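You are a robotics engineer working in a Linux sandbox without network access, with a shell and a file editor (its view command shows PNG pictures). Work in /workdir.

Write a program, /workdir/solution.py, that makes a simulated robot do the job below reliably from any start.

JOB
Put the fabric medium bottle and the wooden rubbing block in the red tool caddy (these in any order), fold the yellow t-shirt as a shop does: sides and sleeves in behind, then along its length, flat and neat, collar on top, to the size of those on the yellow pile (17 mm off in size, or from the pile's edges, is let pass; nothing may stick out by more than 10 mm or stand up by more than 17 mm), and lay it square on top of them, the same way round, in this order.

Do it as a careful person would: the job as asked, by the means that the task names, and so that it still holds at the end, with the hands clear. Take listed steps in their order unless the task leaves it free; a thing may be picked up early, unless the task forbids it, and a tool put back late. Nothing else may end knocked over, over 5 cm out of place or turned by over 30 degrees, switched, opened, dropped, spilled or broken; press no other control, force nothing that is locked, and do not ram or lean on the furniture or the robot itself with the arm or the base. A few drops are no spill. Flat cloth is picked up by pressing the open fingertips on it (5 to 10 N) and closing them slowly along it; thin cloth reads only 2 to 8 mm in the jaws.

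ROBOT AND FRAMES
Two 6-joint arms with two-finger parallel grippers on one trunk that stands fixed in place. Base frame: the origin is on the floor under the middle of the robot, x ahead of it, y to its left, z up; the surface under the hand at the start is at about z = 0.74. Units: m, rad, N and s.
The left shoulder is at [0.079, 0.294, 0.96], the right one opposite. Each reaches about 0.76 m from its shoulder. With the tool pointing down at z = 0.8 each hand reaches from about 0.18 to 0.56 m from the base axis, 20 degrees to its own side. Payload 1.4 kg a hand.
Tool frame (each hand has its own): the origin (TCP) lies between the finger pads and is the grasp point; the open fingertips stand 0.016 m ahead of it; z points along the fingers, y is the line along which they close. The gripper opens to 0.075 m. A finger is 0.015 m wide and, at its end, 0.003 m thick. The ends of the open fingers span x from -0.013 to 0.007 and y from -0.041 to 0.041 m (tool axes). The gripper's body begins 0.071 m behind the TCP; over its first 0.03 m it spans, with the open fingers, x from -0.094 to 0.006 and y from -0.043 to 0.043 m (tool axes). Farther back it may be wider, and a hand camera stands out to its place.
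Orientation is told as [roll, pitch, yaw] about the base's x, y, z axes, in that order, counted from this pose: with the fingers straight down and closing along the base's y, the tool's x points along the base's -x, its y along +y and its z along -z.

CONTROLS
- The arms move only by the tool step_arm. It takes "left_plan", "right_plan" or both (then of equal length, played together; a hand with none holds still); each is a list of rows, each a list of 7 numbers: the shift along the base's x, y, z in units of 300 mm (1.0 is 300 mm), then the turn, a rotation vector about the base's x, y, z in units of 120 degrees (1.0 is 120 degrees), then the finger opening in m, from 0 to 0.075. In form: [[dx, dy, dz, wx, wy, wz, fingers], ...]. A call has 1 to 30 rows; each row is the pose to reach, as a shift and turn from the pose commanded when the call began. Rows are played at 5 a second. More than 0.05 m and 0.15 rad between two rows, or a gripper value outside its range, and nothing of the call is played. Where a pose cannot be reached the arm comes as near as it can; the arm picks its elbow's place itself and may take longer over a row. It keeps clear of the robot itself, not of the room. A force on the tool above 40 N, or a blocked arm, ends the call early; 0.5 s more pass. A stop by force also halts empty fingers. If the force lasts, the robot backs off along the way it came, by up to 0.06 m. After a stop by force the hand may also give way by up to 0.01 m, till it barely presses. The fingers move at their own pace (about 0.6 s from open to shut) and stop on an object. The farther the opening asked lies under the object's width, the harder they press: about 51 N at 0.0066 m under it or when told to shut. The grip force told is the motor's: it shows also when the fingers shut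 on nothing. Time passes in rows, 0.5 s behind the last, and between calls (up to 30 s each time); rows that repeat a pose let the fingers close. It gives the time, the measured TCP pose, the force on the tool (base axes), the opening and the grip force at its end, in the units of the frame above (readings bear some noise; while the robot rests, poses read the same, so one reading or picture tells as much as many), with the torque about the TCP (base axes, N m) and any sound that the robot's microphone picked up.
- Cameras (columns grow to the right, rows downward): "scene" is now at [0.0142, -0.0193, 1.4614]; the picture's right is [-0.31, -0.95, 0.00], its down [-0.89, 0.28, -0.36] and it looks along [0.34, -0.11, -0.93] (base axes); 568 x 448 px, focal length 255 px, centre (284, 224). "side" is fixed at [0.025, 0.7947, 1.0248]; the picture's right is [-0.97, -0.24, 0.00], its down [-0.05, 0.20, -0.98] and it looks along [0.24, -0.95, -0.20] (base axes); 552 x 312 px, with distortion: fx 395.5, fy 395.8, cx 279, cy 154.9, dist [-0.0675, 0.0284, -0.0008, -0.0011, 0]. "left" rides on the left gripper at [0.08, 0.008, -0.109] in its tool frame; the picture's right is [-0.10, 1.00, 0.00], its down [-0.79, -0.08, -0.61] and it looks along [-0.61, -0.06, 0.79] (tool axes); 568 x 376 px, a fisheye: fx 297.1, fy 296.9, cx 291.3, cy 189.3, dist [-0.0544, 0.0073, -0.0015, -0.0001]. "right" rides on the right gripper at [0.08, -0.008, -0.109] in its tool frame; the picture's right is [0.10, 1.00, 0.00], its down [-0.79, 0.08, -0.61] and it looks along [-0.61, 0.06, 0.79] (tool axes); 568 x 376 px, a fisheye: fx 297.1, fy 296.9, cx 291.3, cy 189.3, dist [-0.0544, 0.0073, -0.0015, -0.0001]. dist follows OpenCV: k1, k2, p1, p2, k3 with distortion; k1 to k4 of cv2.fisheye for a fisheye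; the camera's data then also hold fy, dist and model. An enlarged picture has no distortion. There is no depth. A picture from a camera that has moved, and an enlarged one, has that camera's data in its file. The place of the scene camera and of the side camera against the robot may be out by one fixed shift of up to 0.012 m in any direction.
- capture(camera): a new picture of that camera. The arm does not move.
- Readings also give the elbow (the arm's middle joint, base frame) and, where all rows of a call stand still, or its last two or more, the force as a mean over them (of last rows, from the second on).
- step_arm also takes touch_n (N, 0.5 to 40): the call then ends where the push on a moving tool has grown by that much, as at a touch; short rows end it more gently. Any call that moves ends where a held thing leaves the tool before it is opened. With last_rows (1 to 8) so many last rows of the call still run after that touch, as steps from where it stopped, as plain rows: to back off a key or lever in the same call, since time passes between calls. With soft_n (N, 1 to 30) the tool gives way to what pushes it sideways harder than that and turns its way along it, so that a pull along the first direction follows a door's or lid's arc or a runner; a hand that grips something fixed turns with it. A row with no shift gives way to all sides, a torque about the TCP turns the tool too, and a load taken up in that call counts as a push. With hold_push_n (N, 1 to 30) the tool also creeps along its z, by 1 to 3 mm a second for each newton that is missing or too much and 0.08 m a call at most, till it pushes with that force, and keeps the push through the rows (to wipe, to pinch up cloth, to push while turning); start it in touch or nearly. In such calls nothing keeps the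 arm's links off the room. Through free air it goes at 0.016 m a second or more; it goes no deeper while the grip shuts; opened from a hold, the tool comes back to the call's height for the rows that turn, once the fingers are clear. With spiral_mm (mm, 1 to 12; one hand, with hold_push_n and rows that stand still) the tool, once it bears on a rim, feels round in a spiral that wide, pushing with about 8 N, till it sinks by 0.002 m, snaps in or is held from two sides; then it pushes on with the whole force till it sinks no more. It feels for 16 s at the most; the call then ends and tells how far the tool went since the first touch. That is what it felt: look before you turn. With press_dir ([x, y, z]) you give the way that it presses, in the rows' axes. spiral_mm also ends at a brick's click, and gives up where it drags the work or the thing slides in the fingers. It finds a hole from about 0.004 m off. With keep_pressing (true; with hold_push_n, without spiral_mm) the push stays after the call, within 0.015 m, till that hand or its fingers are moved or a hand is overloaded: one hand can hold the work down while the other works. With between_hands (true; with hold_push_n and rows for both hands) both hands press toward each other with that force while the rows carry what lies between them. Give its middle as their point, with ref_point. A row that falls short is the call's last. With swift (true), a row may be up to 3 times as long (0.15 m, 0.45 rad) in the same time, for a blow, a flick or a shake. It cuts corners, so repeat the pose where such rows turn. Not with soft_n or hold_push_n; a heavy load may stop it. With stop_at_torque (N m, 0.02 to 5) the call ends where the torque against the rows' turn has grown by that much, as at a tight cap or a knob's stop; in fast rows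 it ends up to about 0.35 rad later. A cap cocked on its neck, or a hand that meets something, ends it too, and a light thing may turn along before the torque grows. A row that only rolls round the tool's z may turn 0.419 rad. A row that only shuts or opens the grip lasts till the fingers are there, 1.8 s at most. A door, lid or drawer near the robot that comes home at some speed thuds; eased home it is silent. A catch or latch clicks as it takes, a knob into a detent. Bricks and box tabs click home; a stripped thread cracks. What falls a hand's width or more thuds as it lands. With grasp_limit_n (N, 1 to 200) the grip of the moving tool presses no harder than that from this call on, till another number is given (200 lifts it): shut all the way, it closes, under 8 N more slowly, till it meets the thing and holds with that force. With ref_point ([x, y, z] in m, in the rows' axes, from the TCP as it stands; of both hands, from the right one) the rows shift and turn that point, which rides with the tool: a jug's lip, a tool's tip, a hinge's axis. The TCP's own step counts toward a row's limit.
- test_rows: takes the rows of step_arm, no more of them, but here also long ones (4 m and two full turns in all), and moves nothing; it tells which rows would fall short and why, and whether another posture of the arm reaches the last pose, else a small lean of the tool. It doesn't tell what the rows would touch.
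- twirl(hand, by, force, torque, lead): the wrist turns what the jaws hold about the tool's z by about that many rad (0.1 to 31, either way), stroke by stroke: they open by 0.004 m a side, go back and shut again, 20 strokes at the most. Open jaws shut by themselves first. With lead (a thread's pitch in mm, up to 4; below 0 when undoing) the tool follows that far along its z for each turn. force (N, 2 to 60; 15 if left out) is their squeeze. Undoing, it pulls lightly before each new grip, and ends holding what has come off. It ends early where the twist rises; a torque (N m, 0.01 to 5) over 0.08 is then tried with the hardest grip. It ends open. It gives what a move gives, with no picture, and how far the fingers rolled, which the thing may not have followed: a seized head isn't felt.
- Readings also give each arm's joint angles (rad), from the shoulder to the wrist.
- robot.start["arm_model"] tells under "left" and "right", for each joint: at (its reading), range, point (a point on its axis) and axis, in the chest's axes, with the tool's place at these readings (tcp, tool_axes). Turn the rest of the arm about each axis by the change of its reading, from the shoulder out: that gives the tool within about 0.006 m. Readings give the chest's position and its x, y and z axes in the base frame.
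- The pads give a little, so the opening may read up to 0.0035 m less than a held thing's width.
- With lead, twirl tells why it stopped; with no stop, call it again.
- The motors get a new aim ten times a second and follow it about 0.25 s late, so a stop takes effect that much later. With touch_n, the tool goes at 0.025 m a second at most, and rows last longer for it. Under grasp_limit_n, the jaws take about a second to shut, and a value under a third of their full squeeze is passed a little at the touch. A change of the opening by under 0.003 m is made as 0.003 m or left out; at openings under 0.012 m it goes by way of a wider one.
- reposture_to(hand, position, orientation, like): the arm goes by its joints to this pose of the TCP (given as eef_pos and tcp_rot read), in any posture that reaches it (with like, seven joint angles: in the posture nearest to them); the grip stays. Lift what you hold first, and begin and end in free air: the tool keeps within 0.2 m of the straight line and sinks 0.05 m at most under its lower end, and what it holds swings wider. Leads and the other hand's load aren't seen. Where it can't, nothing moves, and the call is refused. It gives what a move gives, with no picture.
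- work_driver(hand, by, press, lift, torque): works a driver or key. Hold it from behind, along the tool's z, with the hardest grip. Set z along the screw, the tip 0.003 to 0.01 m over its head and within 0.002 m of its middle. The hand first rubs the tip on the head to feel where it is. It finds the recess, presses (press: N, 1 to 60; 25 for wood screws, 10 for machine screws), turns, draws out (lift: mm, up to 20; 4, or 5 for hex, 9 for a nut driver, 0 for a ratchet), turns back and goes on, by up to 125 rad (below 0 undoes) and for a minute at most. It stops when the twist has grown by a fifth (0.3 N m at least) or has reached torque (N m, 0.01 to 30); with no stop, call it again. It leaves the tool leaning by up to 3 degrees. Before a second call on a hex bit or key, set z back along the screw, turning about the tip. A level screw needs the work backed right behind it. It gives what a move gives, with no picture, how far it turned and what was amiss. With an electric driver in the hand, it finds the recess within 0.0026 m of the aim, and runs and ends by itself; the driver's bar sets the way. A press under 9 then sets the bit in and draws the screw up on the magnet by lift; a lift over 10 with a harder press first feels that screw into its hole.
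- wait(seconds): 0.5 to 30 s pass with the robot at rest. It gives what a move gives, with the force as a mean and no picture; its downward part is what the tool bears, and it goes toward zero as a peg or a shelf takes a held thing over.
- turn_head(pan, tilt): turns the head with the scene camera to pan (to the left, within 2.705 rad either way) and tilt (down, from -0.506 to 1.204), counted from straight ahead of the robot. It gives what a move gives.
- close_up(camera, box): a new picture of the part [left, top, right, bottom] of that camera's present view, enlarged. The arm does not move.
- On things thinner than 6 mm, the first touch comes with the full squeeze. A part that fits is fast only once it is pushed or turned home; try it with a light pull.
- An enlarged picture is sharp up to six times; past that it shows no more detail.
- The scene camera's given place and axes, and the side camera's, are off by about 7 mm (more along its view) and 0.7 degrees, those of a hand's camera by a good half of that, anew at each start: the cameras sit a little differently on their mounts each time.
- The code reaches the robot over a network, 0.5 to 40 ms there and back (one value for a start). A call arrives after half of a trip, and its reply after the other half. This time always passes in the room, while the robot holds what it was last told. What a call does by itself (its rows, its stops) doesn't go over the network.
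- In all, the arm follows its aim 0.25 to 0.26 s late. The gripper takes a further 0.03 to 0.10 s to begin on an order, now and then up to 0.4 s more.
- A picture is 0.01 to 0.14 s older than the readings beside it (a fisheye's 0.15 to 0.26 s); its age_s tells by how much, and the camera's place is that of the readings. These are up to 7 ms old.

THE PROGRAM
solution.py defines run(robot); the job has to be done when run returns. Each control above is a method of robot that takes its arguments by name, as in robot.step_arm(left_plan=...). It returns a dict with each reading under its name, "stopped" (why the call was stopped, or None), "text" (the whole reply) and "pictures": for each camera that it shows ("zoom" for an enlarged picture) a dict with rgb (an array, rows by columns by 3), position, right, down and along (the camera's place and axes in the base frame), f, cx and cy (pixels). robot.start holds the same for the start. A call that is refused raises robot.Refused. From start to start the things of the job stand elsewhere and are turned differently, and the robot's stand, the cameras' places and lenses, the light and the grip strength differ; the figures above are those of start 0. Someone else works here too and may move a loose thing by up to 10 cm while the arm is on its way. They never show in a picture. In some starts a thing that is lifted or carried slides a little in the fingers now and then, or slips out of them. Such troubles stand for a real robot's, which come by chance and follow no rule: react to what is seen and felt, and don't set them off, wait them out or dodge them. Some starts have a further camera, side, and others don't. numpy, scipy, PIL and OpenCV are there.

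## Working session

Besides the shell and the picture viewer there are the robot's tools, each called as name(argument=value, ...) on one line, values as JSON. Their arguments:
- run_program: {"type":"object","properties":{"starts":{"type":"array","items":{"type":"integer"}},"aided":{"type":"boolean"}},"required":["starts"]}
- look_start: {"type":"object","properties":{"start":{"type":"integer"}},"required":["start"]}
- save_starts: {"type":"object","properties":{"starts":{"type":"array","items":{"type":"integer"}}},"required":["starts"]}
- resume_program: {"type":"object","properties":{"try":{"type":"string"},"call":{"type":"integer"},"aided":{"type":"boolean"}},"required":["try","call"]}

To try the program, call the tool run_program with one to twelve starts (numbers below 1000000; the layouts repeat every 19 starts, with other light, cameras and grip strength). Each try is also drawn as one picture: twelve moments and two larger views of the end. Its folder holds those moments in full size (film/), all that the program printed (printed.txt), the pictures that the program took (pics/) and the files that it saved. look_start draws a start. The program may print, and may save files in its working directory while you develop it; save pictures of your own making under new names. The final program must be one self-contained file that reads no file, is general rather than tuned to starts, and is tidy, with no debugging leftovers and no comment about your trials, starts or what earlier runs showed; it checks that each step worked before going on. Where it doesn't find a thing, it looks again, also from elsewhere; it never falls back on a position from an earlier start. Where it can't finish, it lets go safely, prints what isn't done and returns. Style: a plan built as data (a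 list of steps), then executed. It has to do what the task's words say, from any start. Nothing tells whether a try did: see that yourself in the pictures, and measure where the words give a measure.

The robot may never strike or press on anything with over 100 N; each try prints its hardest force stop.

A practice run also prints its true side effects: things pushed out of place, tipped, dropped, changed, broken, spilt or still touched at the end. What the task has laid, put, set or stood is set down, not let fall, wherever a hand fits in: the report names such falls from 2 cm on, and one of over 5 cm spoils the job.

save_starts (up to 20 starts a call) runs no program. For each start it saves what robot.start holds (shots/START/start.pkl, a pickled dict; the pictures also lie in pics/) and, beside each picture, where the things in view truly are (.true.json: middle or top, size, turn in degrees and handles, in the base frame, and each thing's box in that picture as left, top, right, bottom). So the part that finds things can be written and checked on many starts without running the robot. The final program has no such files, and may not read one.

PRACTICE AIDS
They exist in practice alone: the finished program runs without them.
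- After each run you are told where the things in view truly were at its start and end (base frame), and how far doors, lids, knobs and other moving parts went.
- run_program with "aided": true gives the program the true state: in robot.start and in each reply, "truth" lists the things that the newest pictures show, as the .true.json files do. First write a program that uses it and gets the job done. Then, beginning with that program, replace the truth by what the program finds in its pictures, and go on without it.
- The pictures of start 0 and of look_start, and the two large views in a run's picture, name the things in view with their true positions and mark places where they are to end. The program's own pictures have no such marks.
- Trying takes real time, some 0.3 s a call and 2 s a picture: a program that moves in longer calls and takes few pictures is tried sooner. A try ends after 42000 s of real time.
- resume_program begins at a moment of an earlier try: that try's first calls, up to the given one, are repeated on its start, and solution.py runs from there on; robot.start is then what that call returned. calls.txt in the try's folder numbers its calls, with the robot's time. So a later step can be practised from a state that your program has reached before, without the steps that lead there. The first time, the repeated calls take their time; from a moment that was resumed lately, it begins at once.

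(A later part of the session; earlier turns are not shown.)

View /workdir/dev/t.png

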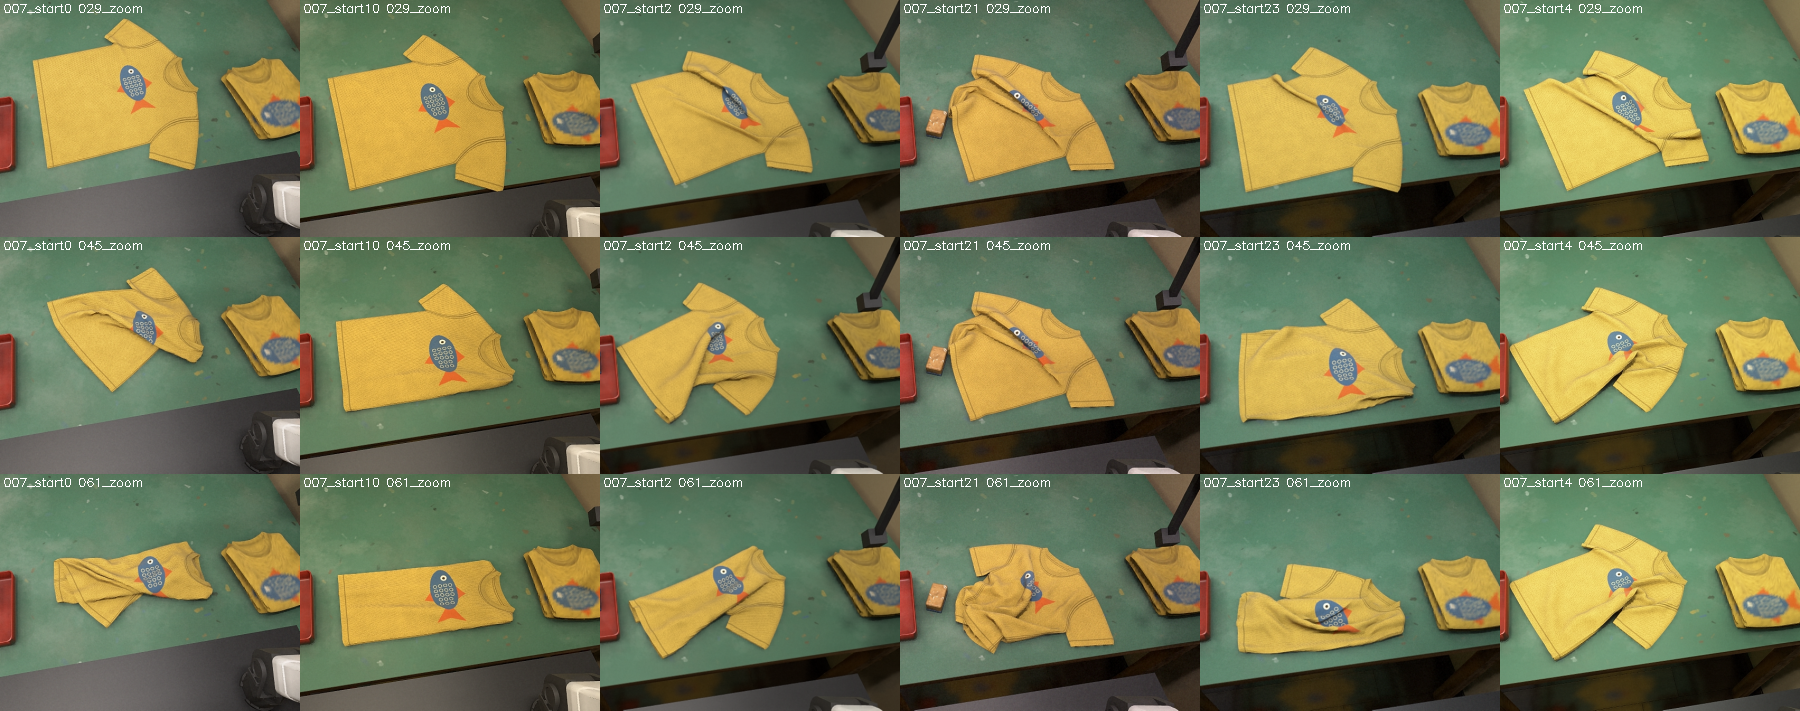

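```bash
cd /workdir; for s in 0 2 23 4 21; do echo "== $s"; grep -E "^(grip|close|lift|lay|spin|   )" runs/007_start$s/log.txt | awk '{ $2="";$3=""; print}' | sed 's/re=\[[^]]*\]//' | cut -c1-140; done; python3 -c "
import cv2,numpy as np,glob
p='runs/007_start10/pics/'
fs=sorted(glob.glob(p+'*side.png'))[1:]
a=[cv2.resize(cv2.imread(f)[30:230,60:360],(850,566),interpolation=cv2.INTER_CUBIC) for f in fs]
z=[cv2.resize(cv2.imread(f)[90:400,40:505],(850,566),interpolation=cv2.INTER_CUBIC) for f in sorted(glob.glob(p+'*zoom.png'))[1:]]
cv2.imwrite('dev/t.png',np.vstack([np.hstack(a),np.hstack(z)]))"
```

```text
== 0
grip   l p=[0.2123 0.1127 0.7819] e=[-1 0 1]  F=[-1.9, 2.8, -0.1] w=0.0383 g=24.3
["stopped   5 (left hand): the force on the tool changed by as much as was asked; the commanded pose now lies on the row's line, as far alon
grip   l p=[0.3149 0.1088 0.7499] e=[-1 0 1]  F=[-5.0, 1.6, 0.2] w=0.0416 g=25.0
["stopped   5 (left hand): the force on the tool changed by as much as was asked; the commanded pose now lies on the row's line, as far alon
spin   l p=[0.5099 0.0291 0.7401] e=[-10 9 2]  F=[-9.9, 5.6, 8.3] w=0.0 g=38.9
spin   r p=[ 0.3427 -0.2007 0.7421] e=[ 3 -1 7]  F=[4.4, -3.2, 11.5] w=0.0 g=39.3
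close   l p=[0.3221 0.0937 0.7402] e=[-3 -3 4]  F=[-1.0, -1.0, 9.9] w=0.0008 g=2.0
close   r p=[ 0.3648 -0.2946 0.7423] e=[6 5 6]  F=[-0.8, 0.2, 8.7] w=0.0019 g=9.1
lift   l p=[0.4748 0.0931 0.9411] e=[-5 -7 -1]  F=[4.5, -4.4, 0.2] w=0.0005 g=0.0
lift   r p=[ 0.4774 -0.3011 0.9417] e=[-3 1 0]  F=[3.2, -0.2, -1.6] w=0.0019 g=8.8
lay   l p=[0.2921 0.0969 0.7536] e=[ 2 -3 4]  F=[-3.5, 2.5, 1.4] w=0.0005 g=0.1
lay   r p=[ 0.2983 -0.2978 0.7553] e=[8 4 5]  F=[-2.8, 1.0, 1.7] w=0.0019 g=8.8
close   l p=[0.4844 0.0772 0.739 ] e=[10 0 6]  F=[1.0, -2.0, 8.7] w=0.0024 g=7.7
close   r p=[ 0.4722 -0.3155 0.7418] e=[8 3 6]  F=[2.3, -2.8, 8.7] w=0.0035 g=19.8
lift   l p=[0.3079 0.0765 0.9133] e=[ 7 -5 -4]  F=[4.0, -4.7, 1.4] w=0.0022 g=6.1
lift   r p=[ 0.3054 -0.3184 0.9187] e=[10 2 2]  F=[4.3, 0.1, 1.0] w=0.0035 g=19.2
lay   l p=[0.4711 0.0775 0.7497] e=[ 5 -2 0]  F=[-8.4, 5.0, 2.3] w=0.0022 g=6.5
lay   r p=[ 0.4644 -0.3187 0.7517] e=[4 4 2]  F=[-7.3, 1.1, 1.3] w=0.0035 g=19.1
== 2
grip   l p=[ 0.3035 -0.042 0.7825] e=[1 4 1]  F=[-3.1, 3.6, 0.6] w=0.0387 g=24.1
["stopped   5 (left hand): the force on the tool changed by as much as was asked; the commanded pose now lies on the row's line, as far alon
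grip   l p=[ 0.4653 -0.0298 0.7527] e=[ 1 -2 4]  F=[7.9, -6.8, 4.7] w=0.0417 g=23.2
["stopped   5 (left hand): the force on the tool changed by as much as was asked; the commanded pose now lies on the row's line, as far alon
spin   l p=[ 0.5574 -0.1304 0.7441] e=[4 0 3]  F=[-4.8, 3.8, 6.3] w=0.0 g=38.3
spin   r p=[ 0.3836 -0.3514 0.7414] e=[11 -2 1]  F=[3.3, -0.7, 9.7] w=0.0 g=35.4
close   l p=[ 0.3617 -0.0965 0.7461] e=[-4 -3 6]  F=[1.0, -2.2, 9.0] w=0.0036 g=16.1
close   r p=[ 0.4618 -0.4747 0.7404] e=[6 4 6]  F=[-1.0, 1.1, 7.2] w=0.0 g=40.0
lift   l p=[ 0.4859 -0.0913 0.9453] e=[-2 -8 3]  F=[-3.0, 4.6, 0.2] w=0.0031 g=13.5
lift   r p=[ 0.488 -0.4815 0.9412] e=[ 0 4 -1]  F=[2.5, -1.8, 0.3] w=0.0 g=39.9
lay   l p=[ 0.3059 -0.0893 0.7539] e=[ 8 -5 4]  F=[-3.6, 5.6, 3.5] w=0.0031 g=13.2
lay   r p=[ 0.306 -0.4862 0.7533] e=[8 0 3]  F=[-2.7, 2.7, 0.8] w=0.0 g=39.5
close   l p=[ 0.4585 -0.0098 0.7431] e=[-3 -5 5]  F=[-7.9, 5.0, 9.1] w=0.004 g=14.8
close   r p=[ 0.5879 -0.3839 0.7446] e=[6 0 6]  F=[-0.2, 0.5, 9.4] w=0.0034 g=16.4
lift   l p=[ 0.2951 -0.0692 0.9134] e=[ 2 -9 -4]  F=[1.0, -1.3, -1.7] w=0.0039 g=14.4
lift   r p=[ 0.4274 -0.4404 0.9145] e=[ 3 0 -2]  F=[6.6, -2.6, 0.9] w=0.0033 g=16.0
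lay   l p=[ 0.4515 -0.0132 0.7513] e=[ 2 -6 1]  F=[-9.8, 6.7, 2.0] w=0.0039 g=14.1
lay   r p=[ 0.5858 -0.3875 0.7516] e=[ 6 -1 2]  F=[-12.1, 1.0, 1.4] w=0.0033 g=16.1
== 23
grip   l p=[0.4451 0.1078 0.784 ] e=[0 0 3]  F=[-8.4, 4.3, 1.9] w=0.038 g=23.5
["stopped   5 (left hand): the force on the tool changed by as much as was asked; the commanded pose now lies on the row's line, as far alon
grip   l p=[0.5694 0.1413 0.7493] e=[-1 0 0]  F=[11.5, -2.7, 1.9] w=0.0418 g=26.2
["stopped   5 (left hand): the force on the tool changed by as much as was asked; the commanded pose now lies on the row's line, as far alon
spin   l p=[0.6163 0.046 0.7506] e=[ 3 6 14]  F=[4.7, -2.3, 6.9] w=0.0 g=38.9
spin   r p=[ 0.4024 -0.2107 0.7389] e=[ 0 -1 6]  F=[4.3, -1.7, 2.5] w=0.0 g=37.5
close   l p=[0.4064 0.094 0.7423] e=[-3 0 6]  F=[-0.1, -1.0, 9.6] w=0.0018 g=18.6
close   r p=[ 0.4607 -0.2927 0.7377] e=[1 3 5]  F=[-0.6, -0.6, 8.2] w=0.0035 g=16.3
lift   l p=[0.5315 0.0965 0.9365] e=[-6 -4 -5]  F=[-1.2, -0.8, -2.8] w=0.0015 g=17.6
lift   r p=[ 0.5354 -0.299 0.9374] e=[-3 3 -5]  F=[2.1, 0.1, -2.3] w=0.0035 g=15.8
lay   l p=[0.3518 0.0983 0.7517] e=[ 4 -2 2]  F=[-3.4, 3.1, 1.2] w=0.0015 g=17.9
lay   r p=[ 0.3572 -0.2997 0.7532] e=[9 2 3]  F=[-4.0, 0.4, 0.6] w=0.0035 g=16.1
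close   l p=[0.5361 0.0878 0.7433] e=[ 7 -1 5]  F=[2.9, -1.4, 9.3] w=0.002 g=20.4
close   r p=[ 0.5254 -0.3022 0.7368] e=[0 4 4]  F=[-6.5, -0.5, 9.2] w=0.0 g=9.1
lift   l p=[0.3648 0.0918 0.9149] e=[ 8 -4 -2]  F=[5.5, -3.5, 0.5] w=0.0018 g=20.1
lift   r p=[ 0.3587 -0.3032 0.9161] e=[ 8 3 -1]  F=[3.4, 0.6, 0.7] w=0.0 g=9.3
lay   l p=[0.5302 0.0895 0.7528] e=[ 8 -4 3]  F=[-9.6, 3.5, 1.3] w=0.0018 g=20.3
lay   r p=[ 0.5182 -0.3064 0.7509] e=[2 2 1]  F=[-7.6, -0.1, 2.1] w=0.0 g=10.0
== 4
grip   l p=[0.4455 0.1078 0.7821] e=[1 0 1]  F=[1.9, -1.2, 3.3] w=0.0382 g=24.1
["stopped   5 (left hand): the force on the tool changed by as much as was asked; the commanded pose now lies on the row's line, as far alon
grip   l p=[0.5716 0.1401 0.7517] e=[ 2 -1 3]  F=[-11.4, 3.2, 0.4] w=0.0416 g=25.4
["stopped   5 (left hand): the force on the tool changed by as much as was asked; the commanded pose now lies on the row's line, as far alon
spin   l p=[0.6052 0.0226 0.7512] e=[ 2 3 13]  F=[2.7, -1.4, 5.1] w=0.0 g=37.1
spin   r p=[ 0.4247 -0.1996 0.7387] e=[2 0 6]  F=[5.0, -3.0, 4.6] w=0.0 g=40.8
close   l p=[0.395 0.0602 0.7425] e=[-3 -3 6]  F=[-4.1, 2.4, 8.6] w=0.0036 g=15.1
close   r p=[ 0.471 -0.3203 0.7372] e=[-9 0 5]  F=[-7.7, 0.2, 8.7] w=0.0 g=40.6
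lift   l p=[0.5299 0.0671 0.9352] e=[-8 -5 -7]  F=[0.7, -2.2, -3.5] w=0.0036 g=14.1
lift   r p=[ 0.5369 -0.3299 0.937 ] e=[-1 0 -5]  F=[1.7, -0.1, -2.1] w=0.0 g=40.9
lay   l p=[0.3509 0.0653 0.7527] e=[ 3 -7 3]  F=[-4.8, 3.7, 2.4] w=0.0036 g=13.8
lay   r p=[ 0.3557 -0.3286 0.7524] e=[8 1 2]  F=[-4.0, -0.1, 1.0] w=0.0 g=40.4
["right   of reach, approached as far as the arm can: row 16 (row 16: the arm can't take that pose from this posture; short by 0.012 m and 0
["right   of reach, approached as far as the arm can: row 1 (row 1: the arm can't take that pose from this posture; short by 0.014 m and 0.1
["right   of reach, approached as far as the arm can: row 1 (row 1: the arm can't take that pose from this posture; short by 0.013 m and 0.0
close   l p=[0.5109 0.1429 0.7512] e=[ 2 -2 5]  F=[-5.4, 2.2, 2.3] w=0.0 g=40.9
close   r p=[ 0.6415 -0.2267 0.7788] e=[-1 1 5]  F=[-9.0, -1.7, 1.4] w=0.0 g=40.8
lift   l p=[0.3495 0.0894 0.9179] e=[ 5 -1 1]  F=[5.5, -3.0, 1.1] w=0.0 g=41.1
lift   r p=[ 0.4807 -0.2882 0.9171] e=[1 0 0]  F=[0.8, 1.1, -2.8] w=0.0 g=41.2
lay   l p=[0.5044 0.1438 0.7554] e=[ 4 -2 5]  F=[-8.5, 3.8, 1.5] w=0.0 g=41.1
lay   r p=[ 0.6376 -0.2324 0.7541] e=[2 1 4]  F=[-9.2, -2.0, 0.8] w=0.0 g=41.1
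["right   of reach, approached as far as the arm can: row 1 (row 1: the arm can't take that pose from this posture; short by 0.018 m and 0.0
== 21
grip   l p=[ 0.302 -0.0441 0.7807] e=[0 2 0]  F=[-0.1, 1.7, 0.6] w=0.0387 g=24.3
["stopped   5 (left hand): the force on the tool changed by as much as was asked; the commanded pose now lies on the row's line, as far alon
grip   l p=[ 0.4624 -0.0268 0.7505] e=[-1 1 2]  F=[8.3, -6.5, 3.6] w=0.0418 g=22.8
['stopped   5 (left hand): the held thing left the tool; the commanded pose is now the measured one']
["stopped   2 (left hand): the force on the tool changed by as much as was asked; the commanded pose now lies on the row's line, as far alon
spin   l p=[ 0.551 -0.157 0.7451] e=[ 8 -7 3]  F=[-1.4, -0.3, 5.5] w=0.0 g=37.0
spin   r p=[ 0.3928 -0.342 0.7417] e=[10 -2 3]  F=[4.0, -1.4, 8.7] w=0.0 g=34.7
close   l p=[ 0.3165 -0.1339 0.747 ] e=[ 1 -3 7]  F=[0.7, -1.9, 8.9] w=0.0004 g=2.1
close   r p=[ 0.4826 -0.4819 0.7392] e=[3 1 6]  F=[-2.4, 0.7, 8.8] w=0.0 g=39.5
lift   l p=[ 0.4841 -0.1135 0.9412] e=[-4 -8 -1]  F=[-5.0, 6.2, -2.7] w=0.0 g=0.1
lift   r p=[ 0.4821 -0.5063 0.9361] e=[-6 1 -6]  F=[6.3, -4.6, 1.1] w=0.0 g=39.6
lay   l p=[ 0.303 -0.1108 0.7528] e=[ 5 -5 3]  F=[-4.6, 6.1, 1.1] w=0.0 g=0.1
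lay   r p=[ 0.3038 -0.5069 0.7507] e=[6 1 1]  F=[-3.9, 2.8, 1.5] w=0.0 g=39.3
close   l p=[ 0.4322 -0.1216 0.7461] e=[ 3 -9 6]  F=[-0.1, -0.8, 9.3] w=0.002 g=8.3
close   r p=[ 0.6351 -0.4513 0.7481] e=[9 4 6]  F=[2.2, 0.4, 10.7] w=0.0 g=39.3
lift   l p=[ 0.2807 -0.2081 0.9186] e=[ 3 -9 2]  F=[-4.9, 12.0, -2.5] w=0.0018 g=8.2
lift   r p=[ 0.4852 -0.5443 0.9129] e=[ 1 0 -4]  F=[7.3, -2.6, -0.4] w=0.0 g=39.1
lay   l p=[ 0.4164 -0.1156 0.7521] e=[-3 -2 2]  F=[-6.6, 7.3, 5.3] w=0.0018 g=7.2
lay   r p=[ 0.6296 -0.4589 0.7503] e=[4 0 0]  F=[-10.0, 0.9, 2.2] w=0.0 g=39.7
```

View /workdir/dev/t.png

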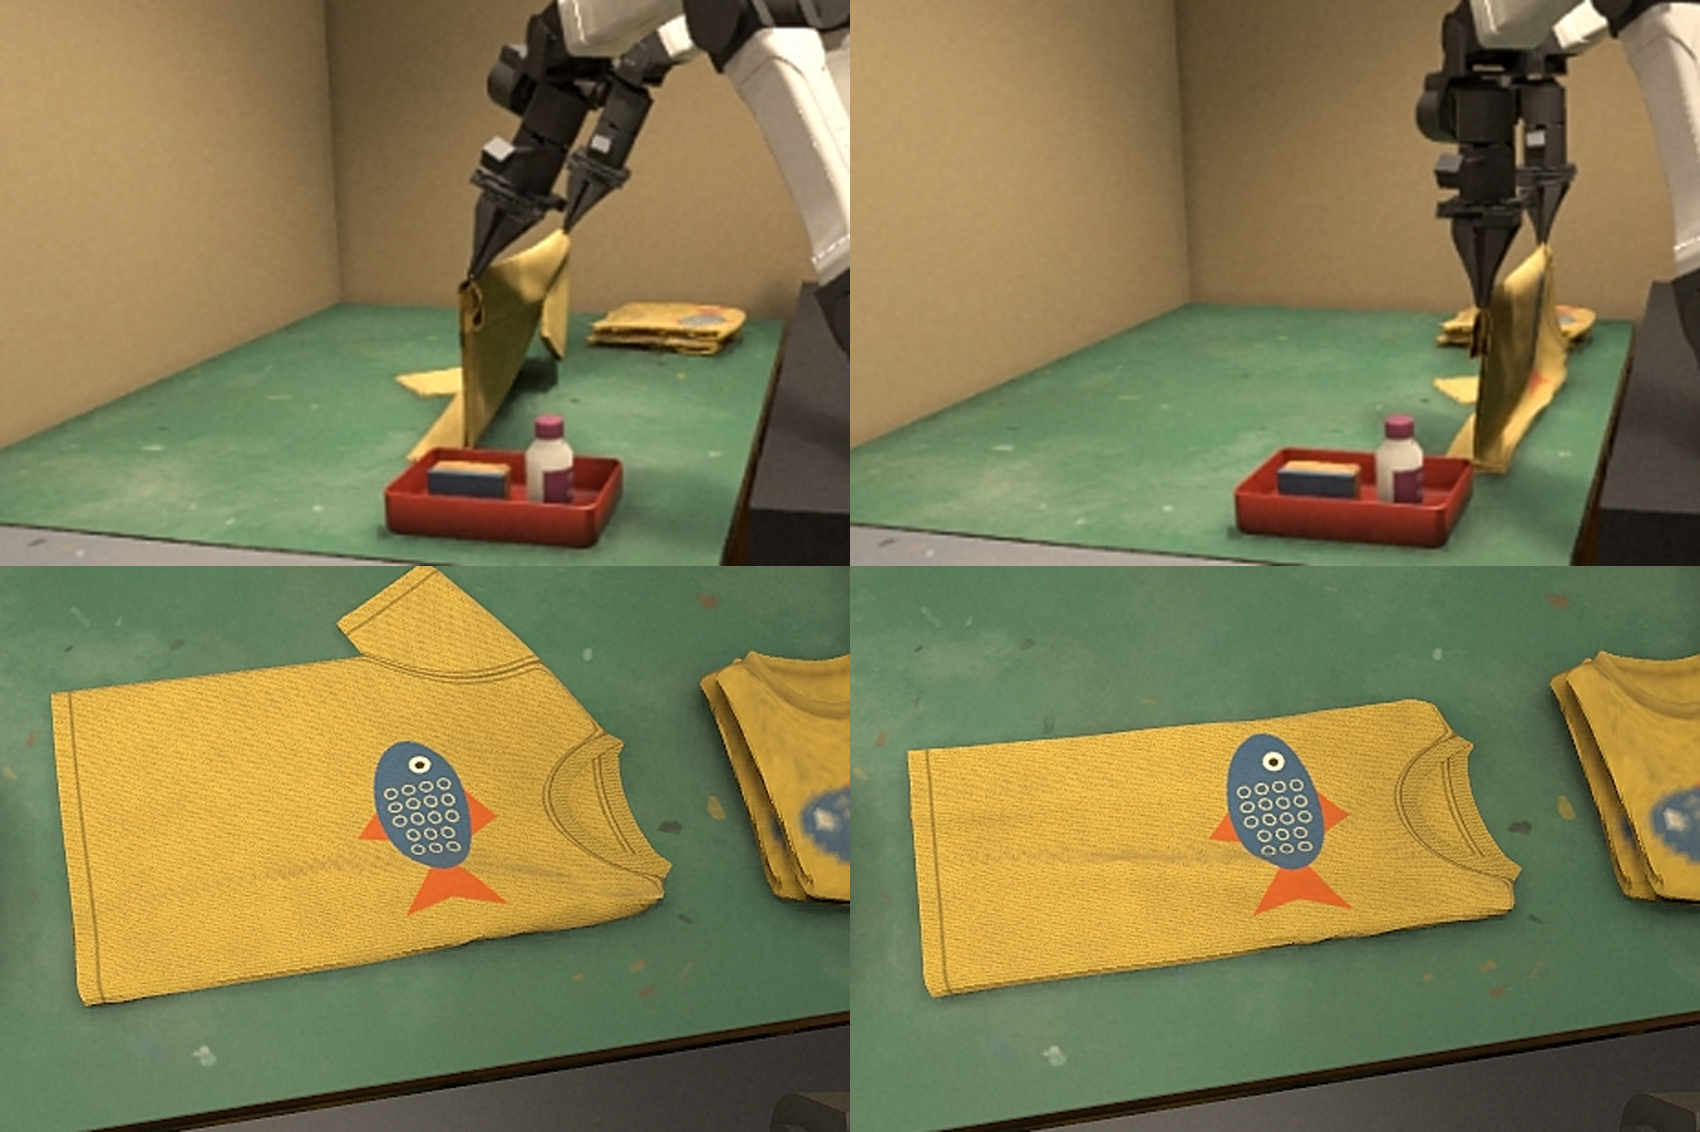

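```bash
cd /workdir; for s in 10 0 2 23 4 21; do echo "== $s"; grep -E "^(press|close)" runs/007_start$s/log.txt | tail -8 | sed 's/rt=[0-9]*//; s/p=\[[^]]*\]//; s/ e=\[[^]]*\]//' | paste - - | awk '{print}' | cut -c1-200; done
```

```text
== 10
press t=50.4  l  re=[1.2 1.2 1.8] F=[-2.1, 2.2, 12.5] w=0.03 g=0.0	press t=50.4  r  re=[-0.8 -1.6  1.6] F=[0.1, -0.6, 10.7] w=0.03 g=0.0
close t=52.3  l  re=[1.4 1.  1.6] F=[-4.1, 2.8, 8.7] w=0.0021 g=56.7	close t=52.3  r  re=[-0.6 -2.2  1.4] F=[2.3, -1.3, 7.9] w=0.0024 g=56.5
press t=70.6  l  re=[-0.7  0.3  1.3] F=[2.7, -2.6, 9.8] w=0.03 g=0.1	press t=70.6  r  re=[-1.1 -0.9  1.5] F=[-3.7, -0.4, 10.8] w=0.03 g=0.1
close t=81.5  l  re=[-0.3 -0.   1. ] F=[-3.5, 0.7, 8.7] w=0.0039 g=17.7	close t=81.5  r  re=[-0.8 -1.7  1.2] F=[2.8, -2.9, 9.6] w=0.0036 g=19.3
== 0
press t=50.3  l  re=[1.2 1.1 1.9] F=[-0.9, -1.7, 5.1] w=0.03 g=0.1	press t=50.3  r  re=[-0.6 -1.5  1.6] F=[-2.3, -1.4, 14.1] w=0.03 g=0.0
close t=55.9  l  re=[1.3 1.3 1.7] F=[-1.0, -1.0, 9.9] w=0.0008 g=2.0	close t=55.9  r  re=[-0.2 -2.8  1.4] F=[-0.8, 0.2, 8.7] w=0.0019 g=9.1
press t=75.0  l  re=[-0.8  0.4  2. ] F=[-5.7, 1.1, 9.1] w=0.0305 g=0.1	press t=75.0  r  re=[-1.  -1.4  1.6] F=[-2.5, -1.2, 11.8] w=0.0297 g=0.1
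close t=80.5  l  re=[-0.4 -1.5  1.7] F=[1.0, -2.0, 8.7] w=0.0024 g=7.7	close t=80.5  r  re=[-0.6 -2.   1.5] F=[2.3, -2.8, 8.7] w=0.0035 g=19.8
== 2
press t=50.9  l  re=[2.  2.5 1.1] F=[2.0, -0.8, 8.4] w=0.03 g=0.0	press t=50.9  r  re=[-0.9 -1.4  1.8] F=[-2.4, 0.2, 8.4] w=0.0299 g=0.0
close t=56.4  l  re=[1.4 2.2 1. ] F=[1.0, -2.2, 9.0] w=0.0036 g=16.1	close t=56.4  r  re=[-0.3 -2.3  1.6] F=[-1.0, 1.1, 7.2] w=0.0 g=40.0
press t=75.3  l  re=[-0.7  1.2  1.1] F=[-3.2, 2.2, 8.1] w=0.0301 g=0.2	press t=75.3  r  re=[-1.6 -0.9  1.9] F=[8.4, -0.2, 9.7] w=0.0299 g=0.0
close t=80.8  l  re=[-0.7  1.1  1. ] F=[-7.9, 5.0, 9.1] w=0.004 g=14.8	close t=80.8  r  re=[-1.1 -1.9  1.7] F=[-0.2, 0.5, 9.4] w=0.0034 g=16.4
== 23
press t=49.2  l  re=[1.5 1.6 2.2] F=[0.8, -0.9, 7.4] w=0.03 g=0.1	press t=49.2  r  re=[-1.3 -1.9  1.7] F=[-4.9, 0.7, 7.1] w=0.03 g=0.0
close t=60.2  l  re=[1.9 1.  1.9] F=[-0.1, -1.0, 9.6] w=0.0018 g=18.6	close t=60.2  r  re=[-0.4 -1.9  1.6] F=[-0.6, -0.6, 8.2] w=0.0035 g=16.3
press t=78.9  l  re=[-0.4  1.   1.6] F=[1.3, -1.9, 8.1] w=0.0295 g=0.1	press t=78.9  r  re=[-1.2 -1.4  2. ] F=[-7.4, -0.5, 8.4] w=0.0305 g=0.0
close t=85.0  l  re=[-0.3  0.1  1.5] F=[2.9, -1.4, 9.3] w=0.002 g=20.4	close t=85.0  r  re=[-0.5 -1.   1.9] F=[-6.5, -0.5, 9.2] w=0.0 g=9.1
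== 4
press t=49.2  l  re=[1.2 1.2 1.4] F=[-1.7, 1.0, 8.8] w=0.03 g=0.0	press t=49.2  r  re=[-1.1 -1.   1.3] F=[-4.4, 0.6, 6.5] w=0.03 g=0.1
close t=54.7  l  re=[1.4 1.  1.2] F=[-4.1, 2.4, 8.6] w=0.0036 g=15.1	close t=54.7  r  re=[-1.1  1.1  1.5] F=[-7.7, 0.2, 8.7] w=0.0 g=40.6
press t=73.1  l  re=[-1.2  0.4  0.9] F=[-5.0, 2.8, 2.2] w=0.0296 g=0.0	press t=73.1  r  re=[14.8 -4.   4.9] F=[-8.7, -2.1, 1.1] w=0.03 g=0.1
close t=74.0  l  re=[-1.2  0.2  1. ] F=[-5.4, 2.2, 2.3] w=0.0 g=40.9	close t=74.0  r  re=[14.8 -4.3  5. ] F=[-9.0, -1.7, 1.4] w=0.0 g=40.8
== 21
press t=49.4  l  re=[0.9 2.2 0.8] F=[-3.1, 2.4, 11.2] w=0.0299 g=0.2	press t=49.4  r  re=[-0.7 -0.9  1.5] F=[-7.9, 3.0, 7.9] w=0.0299 g=0.1
close t=55.7  l  re=[0.6 0.8 0.7] F=[0.7, -1.9, 8.9] w=0.0004 g=2.1	close t=55.7  r  re=[-0.3 -2.   1.1] F=[-2.4, 0.7, 8.8] w=0.0 g=39.5
press t=74.2  l  re=[-1.8  0.5  1.3] F=[-1.4, 2.7, 9.9] w=0.0301 g=0.1	press t=74.2  r  re=[-1.3 -1.4  1.6] F=[-1.1, 0.8, 10.4] w=0.0299 g=0.1
close t=85.3  l  re=[-2.6 -0.1  0.6] F=[-0.1, -0.8, 9.3] w=0.002 g=8.3	close t=85.3  r  re=[-1.1 -3.2  1.8] F=[2.2, 0.4, 10.7] w=0.0 g=39.3
```

```bash
cd /workdir && ls && cat solution.py && cat dev/lib.py
```

```text
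dev
pics
runs
shots
solution.py
start0
import sys; sys.path.insert(0,'/workdir/dev')
from lib import *
from lib import print
P0=dict(left=(0.10,0.09),right=(0.32,-0.09))
P1=dict(left=(0.08,0.10),right=(0.33,-0.11))
P2=dict(left=(0.12,0.08),right=(0.31,-0.08))
EXP={4:dict(pts=P0,rows=1),23:dict(pts=P1,rows=3),2:dict(pts=P0,rows=1),21:dict(pts=P2,rows=3),0:dict(pts=P0,rows=1),10:dict(pts=P1,rows=3)}
def run(robot):
    b=Bot(robot); e=EXP[START]
    begin(b); clear_things(b)
    sh=b.shirt(); x0,yc=sh['own_corners'][0][0],sh['centre'][1]
    box=[x0-0.06,x0+0.5,yc-0.35,yc+0.35]
    spin(b,e['pts'],np.array([max(x0+0.17,0.43),yc+0.035]))
    look(b,box)
    o,u,v=frame(b)
    hw=0.094
    A=o+0.014*u-hw*v; B=o+0.408*u-hw*v
    xe=max(x0+0.005,0.29); ym=(A[1]+B[1])/2
    side_fold(b,A,B,np.array([xe,ym+0.197]),np.array([xe,ym-0.197]),np.array([-1.,0]),rows=e['rows'],roll=(0,30,20,0),snap=True)
    look(b,box)
    t=b.shirt(); c=np.array(t['own_corners'])[:,:2]; n=np.array(t['neck'][:2])
    d=n-c[0]; u=rz(np.arctan2(0.167,0.434))@d/np.linalg.norm(d); v=np.array([-u[1],u[0]]); o=c[0]-0.167*v
    A=o+0.014*u+hw*v; B=o+0.408*u+hw*v
    side_fold(b,A,B,A-v*0.008,B-v*0.008,v,H=0.175,back=0.165,rows=e['rows'],roll=(0,0,0,0),snap=True)
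    look(b,box)
import numpy as np, time, os, re, builtins
from scipy.spatial.transform import Rotation as Rot
from kin import ik, rot, DOWN
from cam import project
np.set_printoptions(precision=4,suppress=True,linewidth=150)
D=np.radians
SIDES=('left','right')
LOG=open('log.txt','a',buffering=1)
def print(*a): builtins.print(*a,file=LOG)
START=int(re.findall(r'start(\d+)',os.getcwd())[0]) if 'start' in os.getcwd() else -1
TIP=np.array([-0.003,0,0.016])
class Bot:
    """poses are (fingertip point, rotation, opening)"""
    def __init__(s,robot):
        s.r=robot; s.last=robot.start
        s.cmd={h:s.pose(h) for h in SIDES}
        s.w={h:min(0.075,s.last[h+'_width']) for h in SIDES}
        s.t0=time.time(); s.T={}; s.note(robot.start)
    def note(s,r):
        for t in r.get('truth') or []:
            n=t['name']
            if 'folded' in n: n='pile' if t['centre'][2]>0.76 else 'pile0'
            s.T[n]=t
    def pose(s,h):
        R=Rot.from_euler('xyz',s.last[h+'_tcp_rot']).as_matrix()@DOWN
        return np.array(s.last[h+'_eef_pos'])+R@TIP,R
    def rows(s,h,path):
        p0,R0=s.cmd[h]
        return [list((p-R@TIP-p0+R0@TIP)/0.3)+list(Rot.from_matrix(R@R0.T).as_rotvec()/D(120))+[float(w)] for p,R,w in path]
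    def say(s,tag,hs=SIDES):
        l=s.last
        for h in hs:
            p,R=s.pose(h)
            print(f"{tag} t={l['clock']} rt={time.time()-s.t0:.0f} {h[0]} p={p} e={np.round((p-s.cmd[h][0])*1000).astype(int)} re={np.round(np.degrees(Rot.from_matrix(R@s.cmd[h][1].T).as_rotvec()),1)} F={l[h+'_wrist_force']} w={l[h+'_width']} g={l[h+'_gripper_force']}")
    def play(s,paths,tag='',**kw):
        n=len(next(iter(paths.values())))
        k=-(-n//30); size=-(-n//k)
        for i in range(0,n,size):
            part={h:p[i:i+size] for h,p in paths.items()}
            s.last=s.r.step_arm(**{h+'_plan':s.rows(h,p) for h,p in part.items()},**kw)
            extra=[t for t in s.last['text'].split('\n') if not t.startswith(('clock','left_','right_','chest','head')) and 'joints allow' not in t]
            why=' '.join(extra)
            m=re.search(r'row (\d+)',why)
            for h,p in part.items():
                j=int(m.group(1))-1 if m else len(p)-1
                j=min(j,len(p)-1)
                a=p[j-1] if j else s.cmd[h]; q=p[j]
                s.w[h]=q[2]
                if 'measured one' in why: s.cmd[h]=s.pose(h)
                elif "row's line" in why:
                    d=p[-1][0]-s.cmd[h][0]
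                    f=(s.pose(h)[0]-a[0])@d/max(d@d,1e-12)
                    s.cmd[h]=(a[0]+f*d,q[1])
                else: s.cmd[h]=(np.array(q[0]),q[1])
            s.say(tag,paths)
            if extra: print('   ',extra)
            if 'hold_push_n' in kw:
                for h in paths: s.cmd[h][0][2]=s.pose(h)[0][2]-0.006
            if m: return False
        return True
    def sync(s,hs=SIDES):
        for h in hs: s.cmd[h]=s.pose(h)
    def line(s,ways,speed=0.04,turn=0.12,nmin=1):
        cur={h:(s.cmd[h][0],s.cmd[h][1],s.w[h]) for h in ways}
        out={h:[] for h in ways}
        for k in range(len(next(iter(ways.values())))):
            nxt={}
            n=nmin
            for h in ways:
                w=tuple(ways[h][k])+(None,)*3
                nxt[h]=(np.array(w[0],float) if w[0] is not None else cur[h][0], w[1] if w[1] is not None else cur[h][1], w[2] if w[2] is not None else cur[h][2])
                n=max(n,int(np.ceil(np.linalg.norm(nxt[h][0]-cur[h][0])/speed-1e-9)),int(np.ceil(Rot.from_matrix(nxt[h][1]@cur[h][1].T).magnitude()/turn-1e-9)))
            for h in ways:
                rv=Rot.from_matrix(nxt[h][1]@cur[h][1].T).as_rotvec()
                for i in range(1,n+1):
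                    f=i/n
                    out[h].append((cur[h][0]+f*(nxt[h][0]-cur[h][0]),Rot.from_rotvec(rv*f).as_matrix()@cur[h][1],nxt[h][2]))
            cur=nxt
        return out
    def go(s,tag='',speed=0.045,turn=0.14,nmin=1,kw={},**ways):
        ways={h:(w if isinstance(w,list) else [w]) for h,w in ways.items()}
        paths=s.line(ways,speed,turn,nmin)
        for h,p in paths.items():
            bad=[i for i,q in enumerate(p) if not ok(h,q[0],q[1],0.0,0.0)]
            if bad: print('  IK BAD',tag,h,bad,len(p))
        return s.play(paths,tag,**kw)
    def fix(s,goal,n=1,tol=0.002):
        """goal {h:(p,R)}: correct measured pose"""
        for _ in range(n):
            e={h:goal[h][0]-s.pose(h)[0] for h in goal}
            if max(np.linalg.norm(v) for v in e.values())<tol: break
            s.go('fix',**{h:(s.cmd[h][0]+e[h],goal[h][1]@s.pose(h)[1].T@s.cmd[h][1]) for h in goal})
    def cap(s,c):
        r=s.r.capture(camera=c); s.note(r); return r['pictures'][c]
    def shirt(s): return s.T['yellow t-shirt']
def ok(h,p,R,slack=0.012,marg=0.05):
    q,s,m=ik(h,np.asarray(p)-R@TIP,R); return s>slack and m>marg
def lean(yaw,az=0.,tilt=0.):
    return Rot.from_rotvec(np.array([np.sin(az),-np.cos(az),0])*tilt).as_matrix()@rot(yaw)
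def base_az(h,p): return np.arctan2(p[1]-(0.3 if h=='left' else -0.3),p[0]-0.06)
def reach(h,p,yaw,tmin=0):
    az=base_az(h,p)
    for t in range(tmin,70,1):
        R=lean(yaw,az,D(t))
        if ok(h,p,R): return R
    print('UNREACHABLE',h,p,yaw); return lean(yaw,az,D(30))
PARK=dict(left=([0.38,0.42,1.12],rot(D(15),D(60)),None),right=([0.42,-0.36,1.22],rot(D(-10),D(78)),None))
def look(b,box,z=0.76):
    uv=project(b.scene,[[x,y,z] for x in box[:2] for y in box[2:]])
    r=b.r.close_up(camera='scene',box=[int(v) for v in list(np.maximum(uv.min(0),0))+list(np.minimum(uv.max(0),[568,448]))])
    b.note(r); t=b.shirt(); print('SHIRT',{k:t[k] for k in('centre','own_corners','neck','top_z','lies_open')}); return r['pictures']['zoom']
def rz(a): return np.array([[np.cos(a),-np.sin(a)],[np.sin(a),np.cos(a)]])
def RZ(a): return Rot.from_euler('z',a).as_matrix()
def P3(p,z): return np.array([p[0],p[1],z])
def begin(b):
    b.go('park',**PARK)
    b.r.turn_head(pan=-0.15,tilt=1.0)
    b.scene=b.cap('scene')
def clear_things(b):
    T=b.T
    cad=np.array(T['red tool caddy']['centre'])
    h='left'
    for name,dst,zg in (('fabric medium bottle',cad[:2]+[-0.05,0.025],0.778),('wooden rubbing block',cad[:2]+[0.035,0.0],0.746)):
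        p=P3(T[name]['centre'],zg); blk='block' in name
        yaw=D(T[name]['yaw']+90) if blk else base_az(h,p)*0.7
        yd=0 if blk else D(-10)
        q=P3(dst,zg+0.004); up=np.array([0,0,0.075])
        for t in range(0,45):
            R=rot(yaw,D(t)); Rd=rot(yd,D(t))
            if all(ok(h,a+u,r) for a,r in((p,R),(q,Rd)) for u in(0,up*1.3)): break
        c=lambda R:R@np.array([-0.003,0,0.016])*[1,1,0]
        p=p+c(R); q=q+c(Rd)
        b.go('over',left=[(p+up*1.3,R,0.075 if not blk else 0.062)])
        b.go('in',left=(p+[0,0,0.003],R),speed=0.03)
        b.go('grip',left=(None,None,0.0),kw=dict(grasp_limit_n=25))
        b.go('carry',left=[(p+up,R),(q+up,Rd),(q+[0,0,0.015],Rd)],speed=0.03)
        b.go('set',left=(q-[0,0,0.012],Rd),speed=0.006,kw=dict(touch_n=5))
        b.go('open',left=[(None,None,0.056)])
        b.go('up',left=[(q+up*1.3,Rd)])
    b.go('lim',left=(None,None,0.0),kw=dict(grasp_limit_n=200))
DN=dict(press_dir=[0,0,-1])
def frame(b):
    t=b.shirt(); c=np.array(t['own_corners'])[:,:2]; n=np.array(t['neck'][:2])
    o=(c[0]+c[1])/2; u=(n-o)/np.linalg.norm(n-o)
    return o,u,np.array([-u[1],u[0]])
def away(b,hs,up=0.06):
    b.go('away',**{h:[(b.cmd[h][0]+[0,0,up],reach(h,b.cmd[h][0]+[0,0,up],yaw_of(b.cmd[h][1])) if not ok(h,b.cmd[h][0]+[0,0,up],b.cmd[h][1]) else None),PARK[h]] for h in hs})
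    b.sync(hs)
def yaw_of(R): return np.arctan2(-R[0,1],R[1,1])
def spin(b,pts,C1,ang=-90,N=22,push=5):
    o,u,v=frame(b); C0=o+0.225*u
    y0=dict(left=D(0),right=D(20))
    def pose(h,f,z):
        a=D(ang)*f
        C=np.array([C0[0]+(C1[0]-C0[0])*f**2,C0[1]+(C1[1]-C0[1])*min(1,2*f)])
        p=P3(C+rz(a)@((pts[h][0]-0.225)*u+pts[h][1]*v),z)
        return p,reach(h,p,y0[h]+a),0.0
    b.go('hover',**{h:[pose(h,0,0.86),pose(h,0,0.753)] for h in SIDES})
    b.go('press',nmin=7,kw=dict(hold_push_n=push,**DN),left=(None,),right=(None,))
    b.play({h:[pose(h,f,b.cmd[h][0][2]) for f in (1-np.cos(np.linspace(0,np.pi,N+1)[1:]))/4+np.linspace(0,1,N+1)[1:]/2] for h in SIDES},'spin',hold_push_n=push,**DN)
    away(b,SIDES)
def pinch(b,goal,w=0.03,push=6,rows=1,zc=0.742):
    b.go('hover',**{h:[(P3(p,zc+0.09),R if ok(h,P3(p,zc+0.09),R) else reach(h,P3(p,zc+0.09),yaw_of(R)),w),(P3(p,zc+0.012),R,w)] for h,(p,R) in goal.items()})
    b.fix({h:(P3(p,zc+0.009),R) for h,(p,R) in goal.items()},2)
    b.go('press',nmin=6,kw=dict(hold_push_n=push,**DN),**{h:(None,) for h in goal})
    b.go('close',kw=dict(hold_push_n=push,**DN),**{h:[(None,None,w*(1-(i+1)/rows)) for i in range(rows)] for h in goal})
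def side_fold(b,A,B,A1,B1,out,H=0.2,w=0.03,rows=1,taut=0.008,roll=(0,30,30,0),back=0.19,zend=0.008,speed=0.025,snap=False):
    """A: left hand's point, B: right hand's; A1,B1 where they end; out: unit vector toward flap"""
    pts=dict(left=(A,A1),right=(B,B1))
    d0=(B-A)/np.linalg.norm(B-A); d1=(B1-A1)/np.linalg.norm(B1-A1)
    y0=np.arctan2(d0[1],d0[0]); y1=np.arctan2(d1[1],d1[0])
    ways={}; goal={}
    for h,(p,q) in pts.items():
        t=d1*taut/2*(1 if h=='right' else -1)
        top=q-out*back+t
        W=[(P3(p,0.742),y0,0),(P3(p+t+(top-p)*0.1,0.742+0.035),y0,roll[0]),(P3(top,0.742+H),y1,roll[1]),(P3(q+t-out*0.05,0.742+0.052),y1,roll[2]),(P3(q+t,0.742+zend),y1,roll[3])]
        for pt in sorted(range(-35,36),key=abs):
            Rs=[Rot.from_rotvec(np.r_[d1,0]*D(r)).as_matrix()@rot(y,D(pt)) for _,y,r in W]
            if all(ok(h,a[0],R) for a,R in zip(W,Rs)): break
        else: print('NO PITCH',h)
        print('pitch',h,pt)
        goal[h]=(p,Rs[0]); ways[h]=[(a[0],R) for a,R in zip(W,Rs)][1:]
    pinch(b,goal,w,rows=rows)
    if snap:
        b.go('lift',speed=speed,**{h:w_[:2] for h,w_ in ways.items()})
        b.cap('scene'); b.cap('side')
        b.go('lay',speed=speed,**{h:w_[2:] for h,w_ in ways.items()})
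    else: b.go('fold',speed=speed,**ways)
    b.go('open',**{h:(b.cmd[h][0]+P3(out*0.008,0),None,0.022) for h in SIDES})
    b.go('off',**{h:(b.cmd[h][0]+P3(out*0.008,0.03),) for h in SIDES})
    away(b,SIDES,0.04)
```

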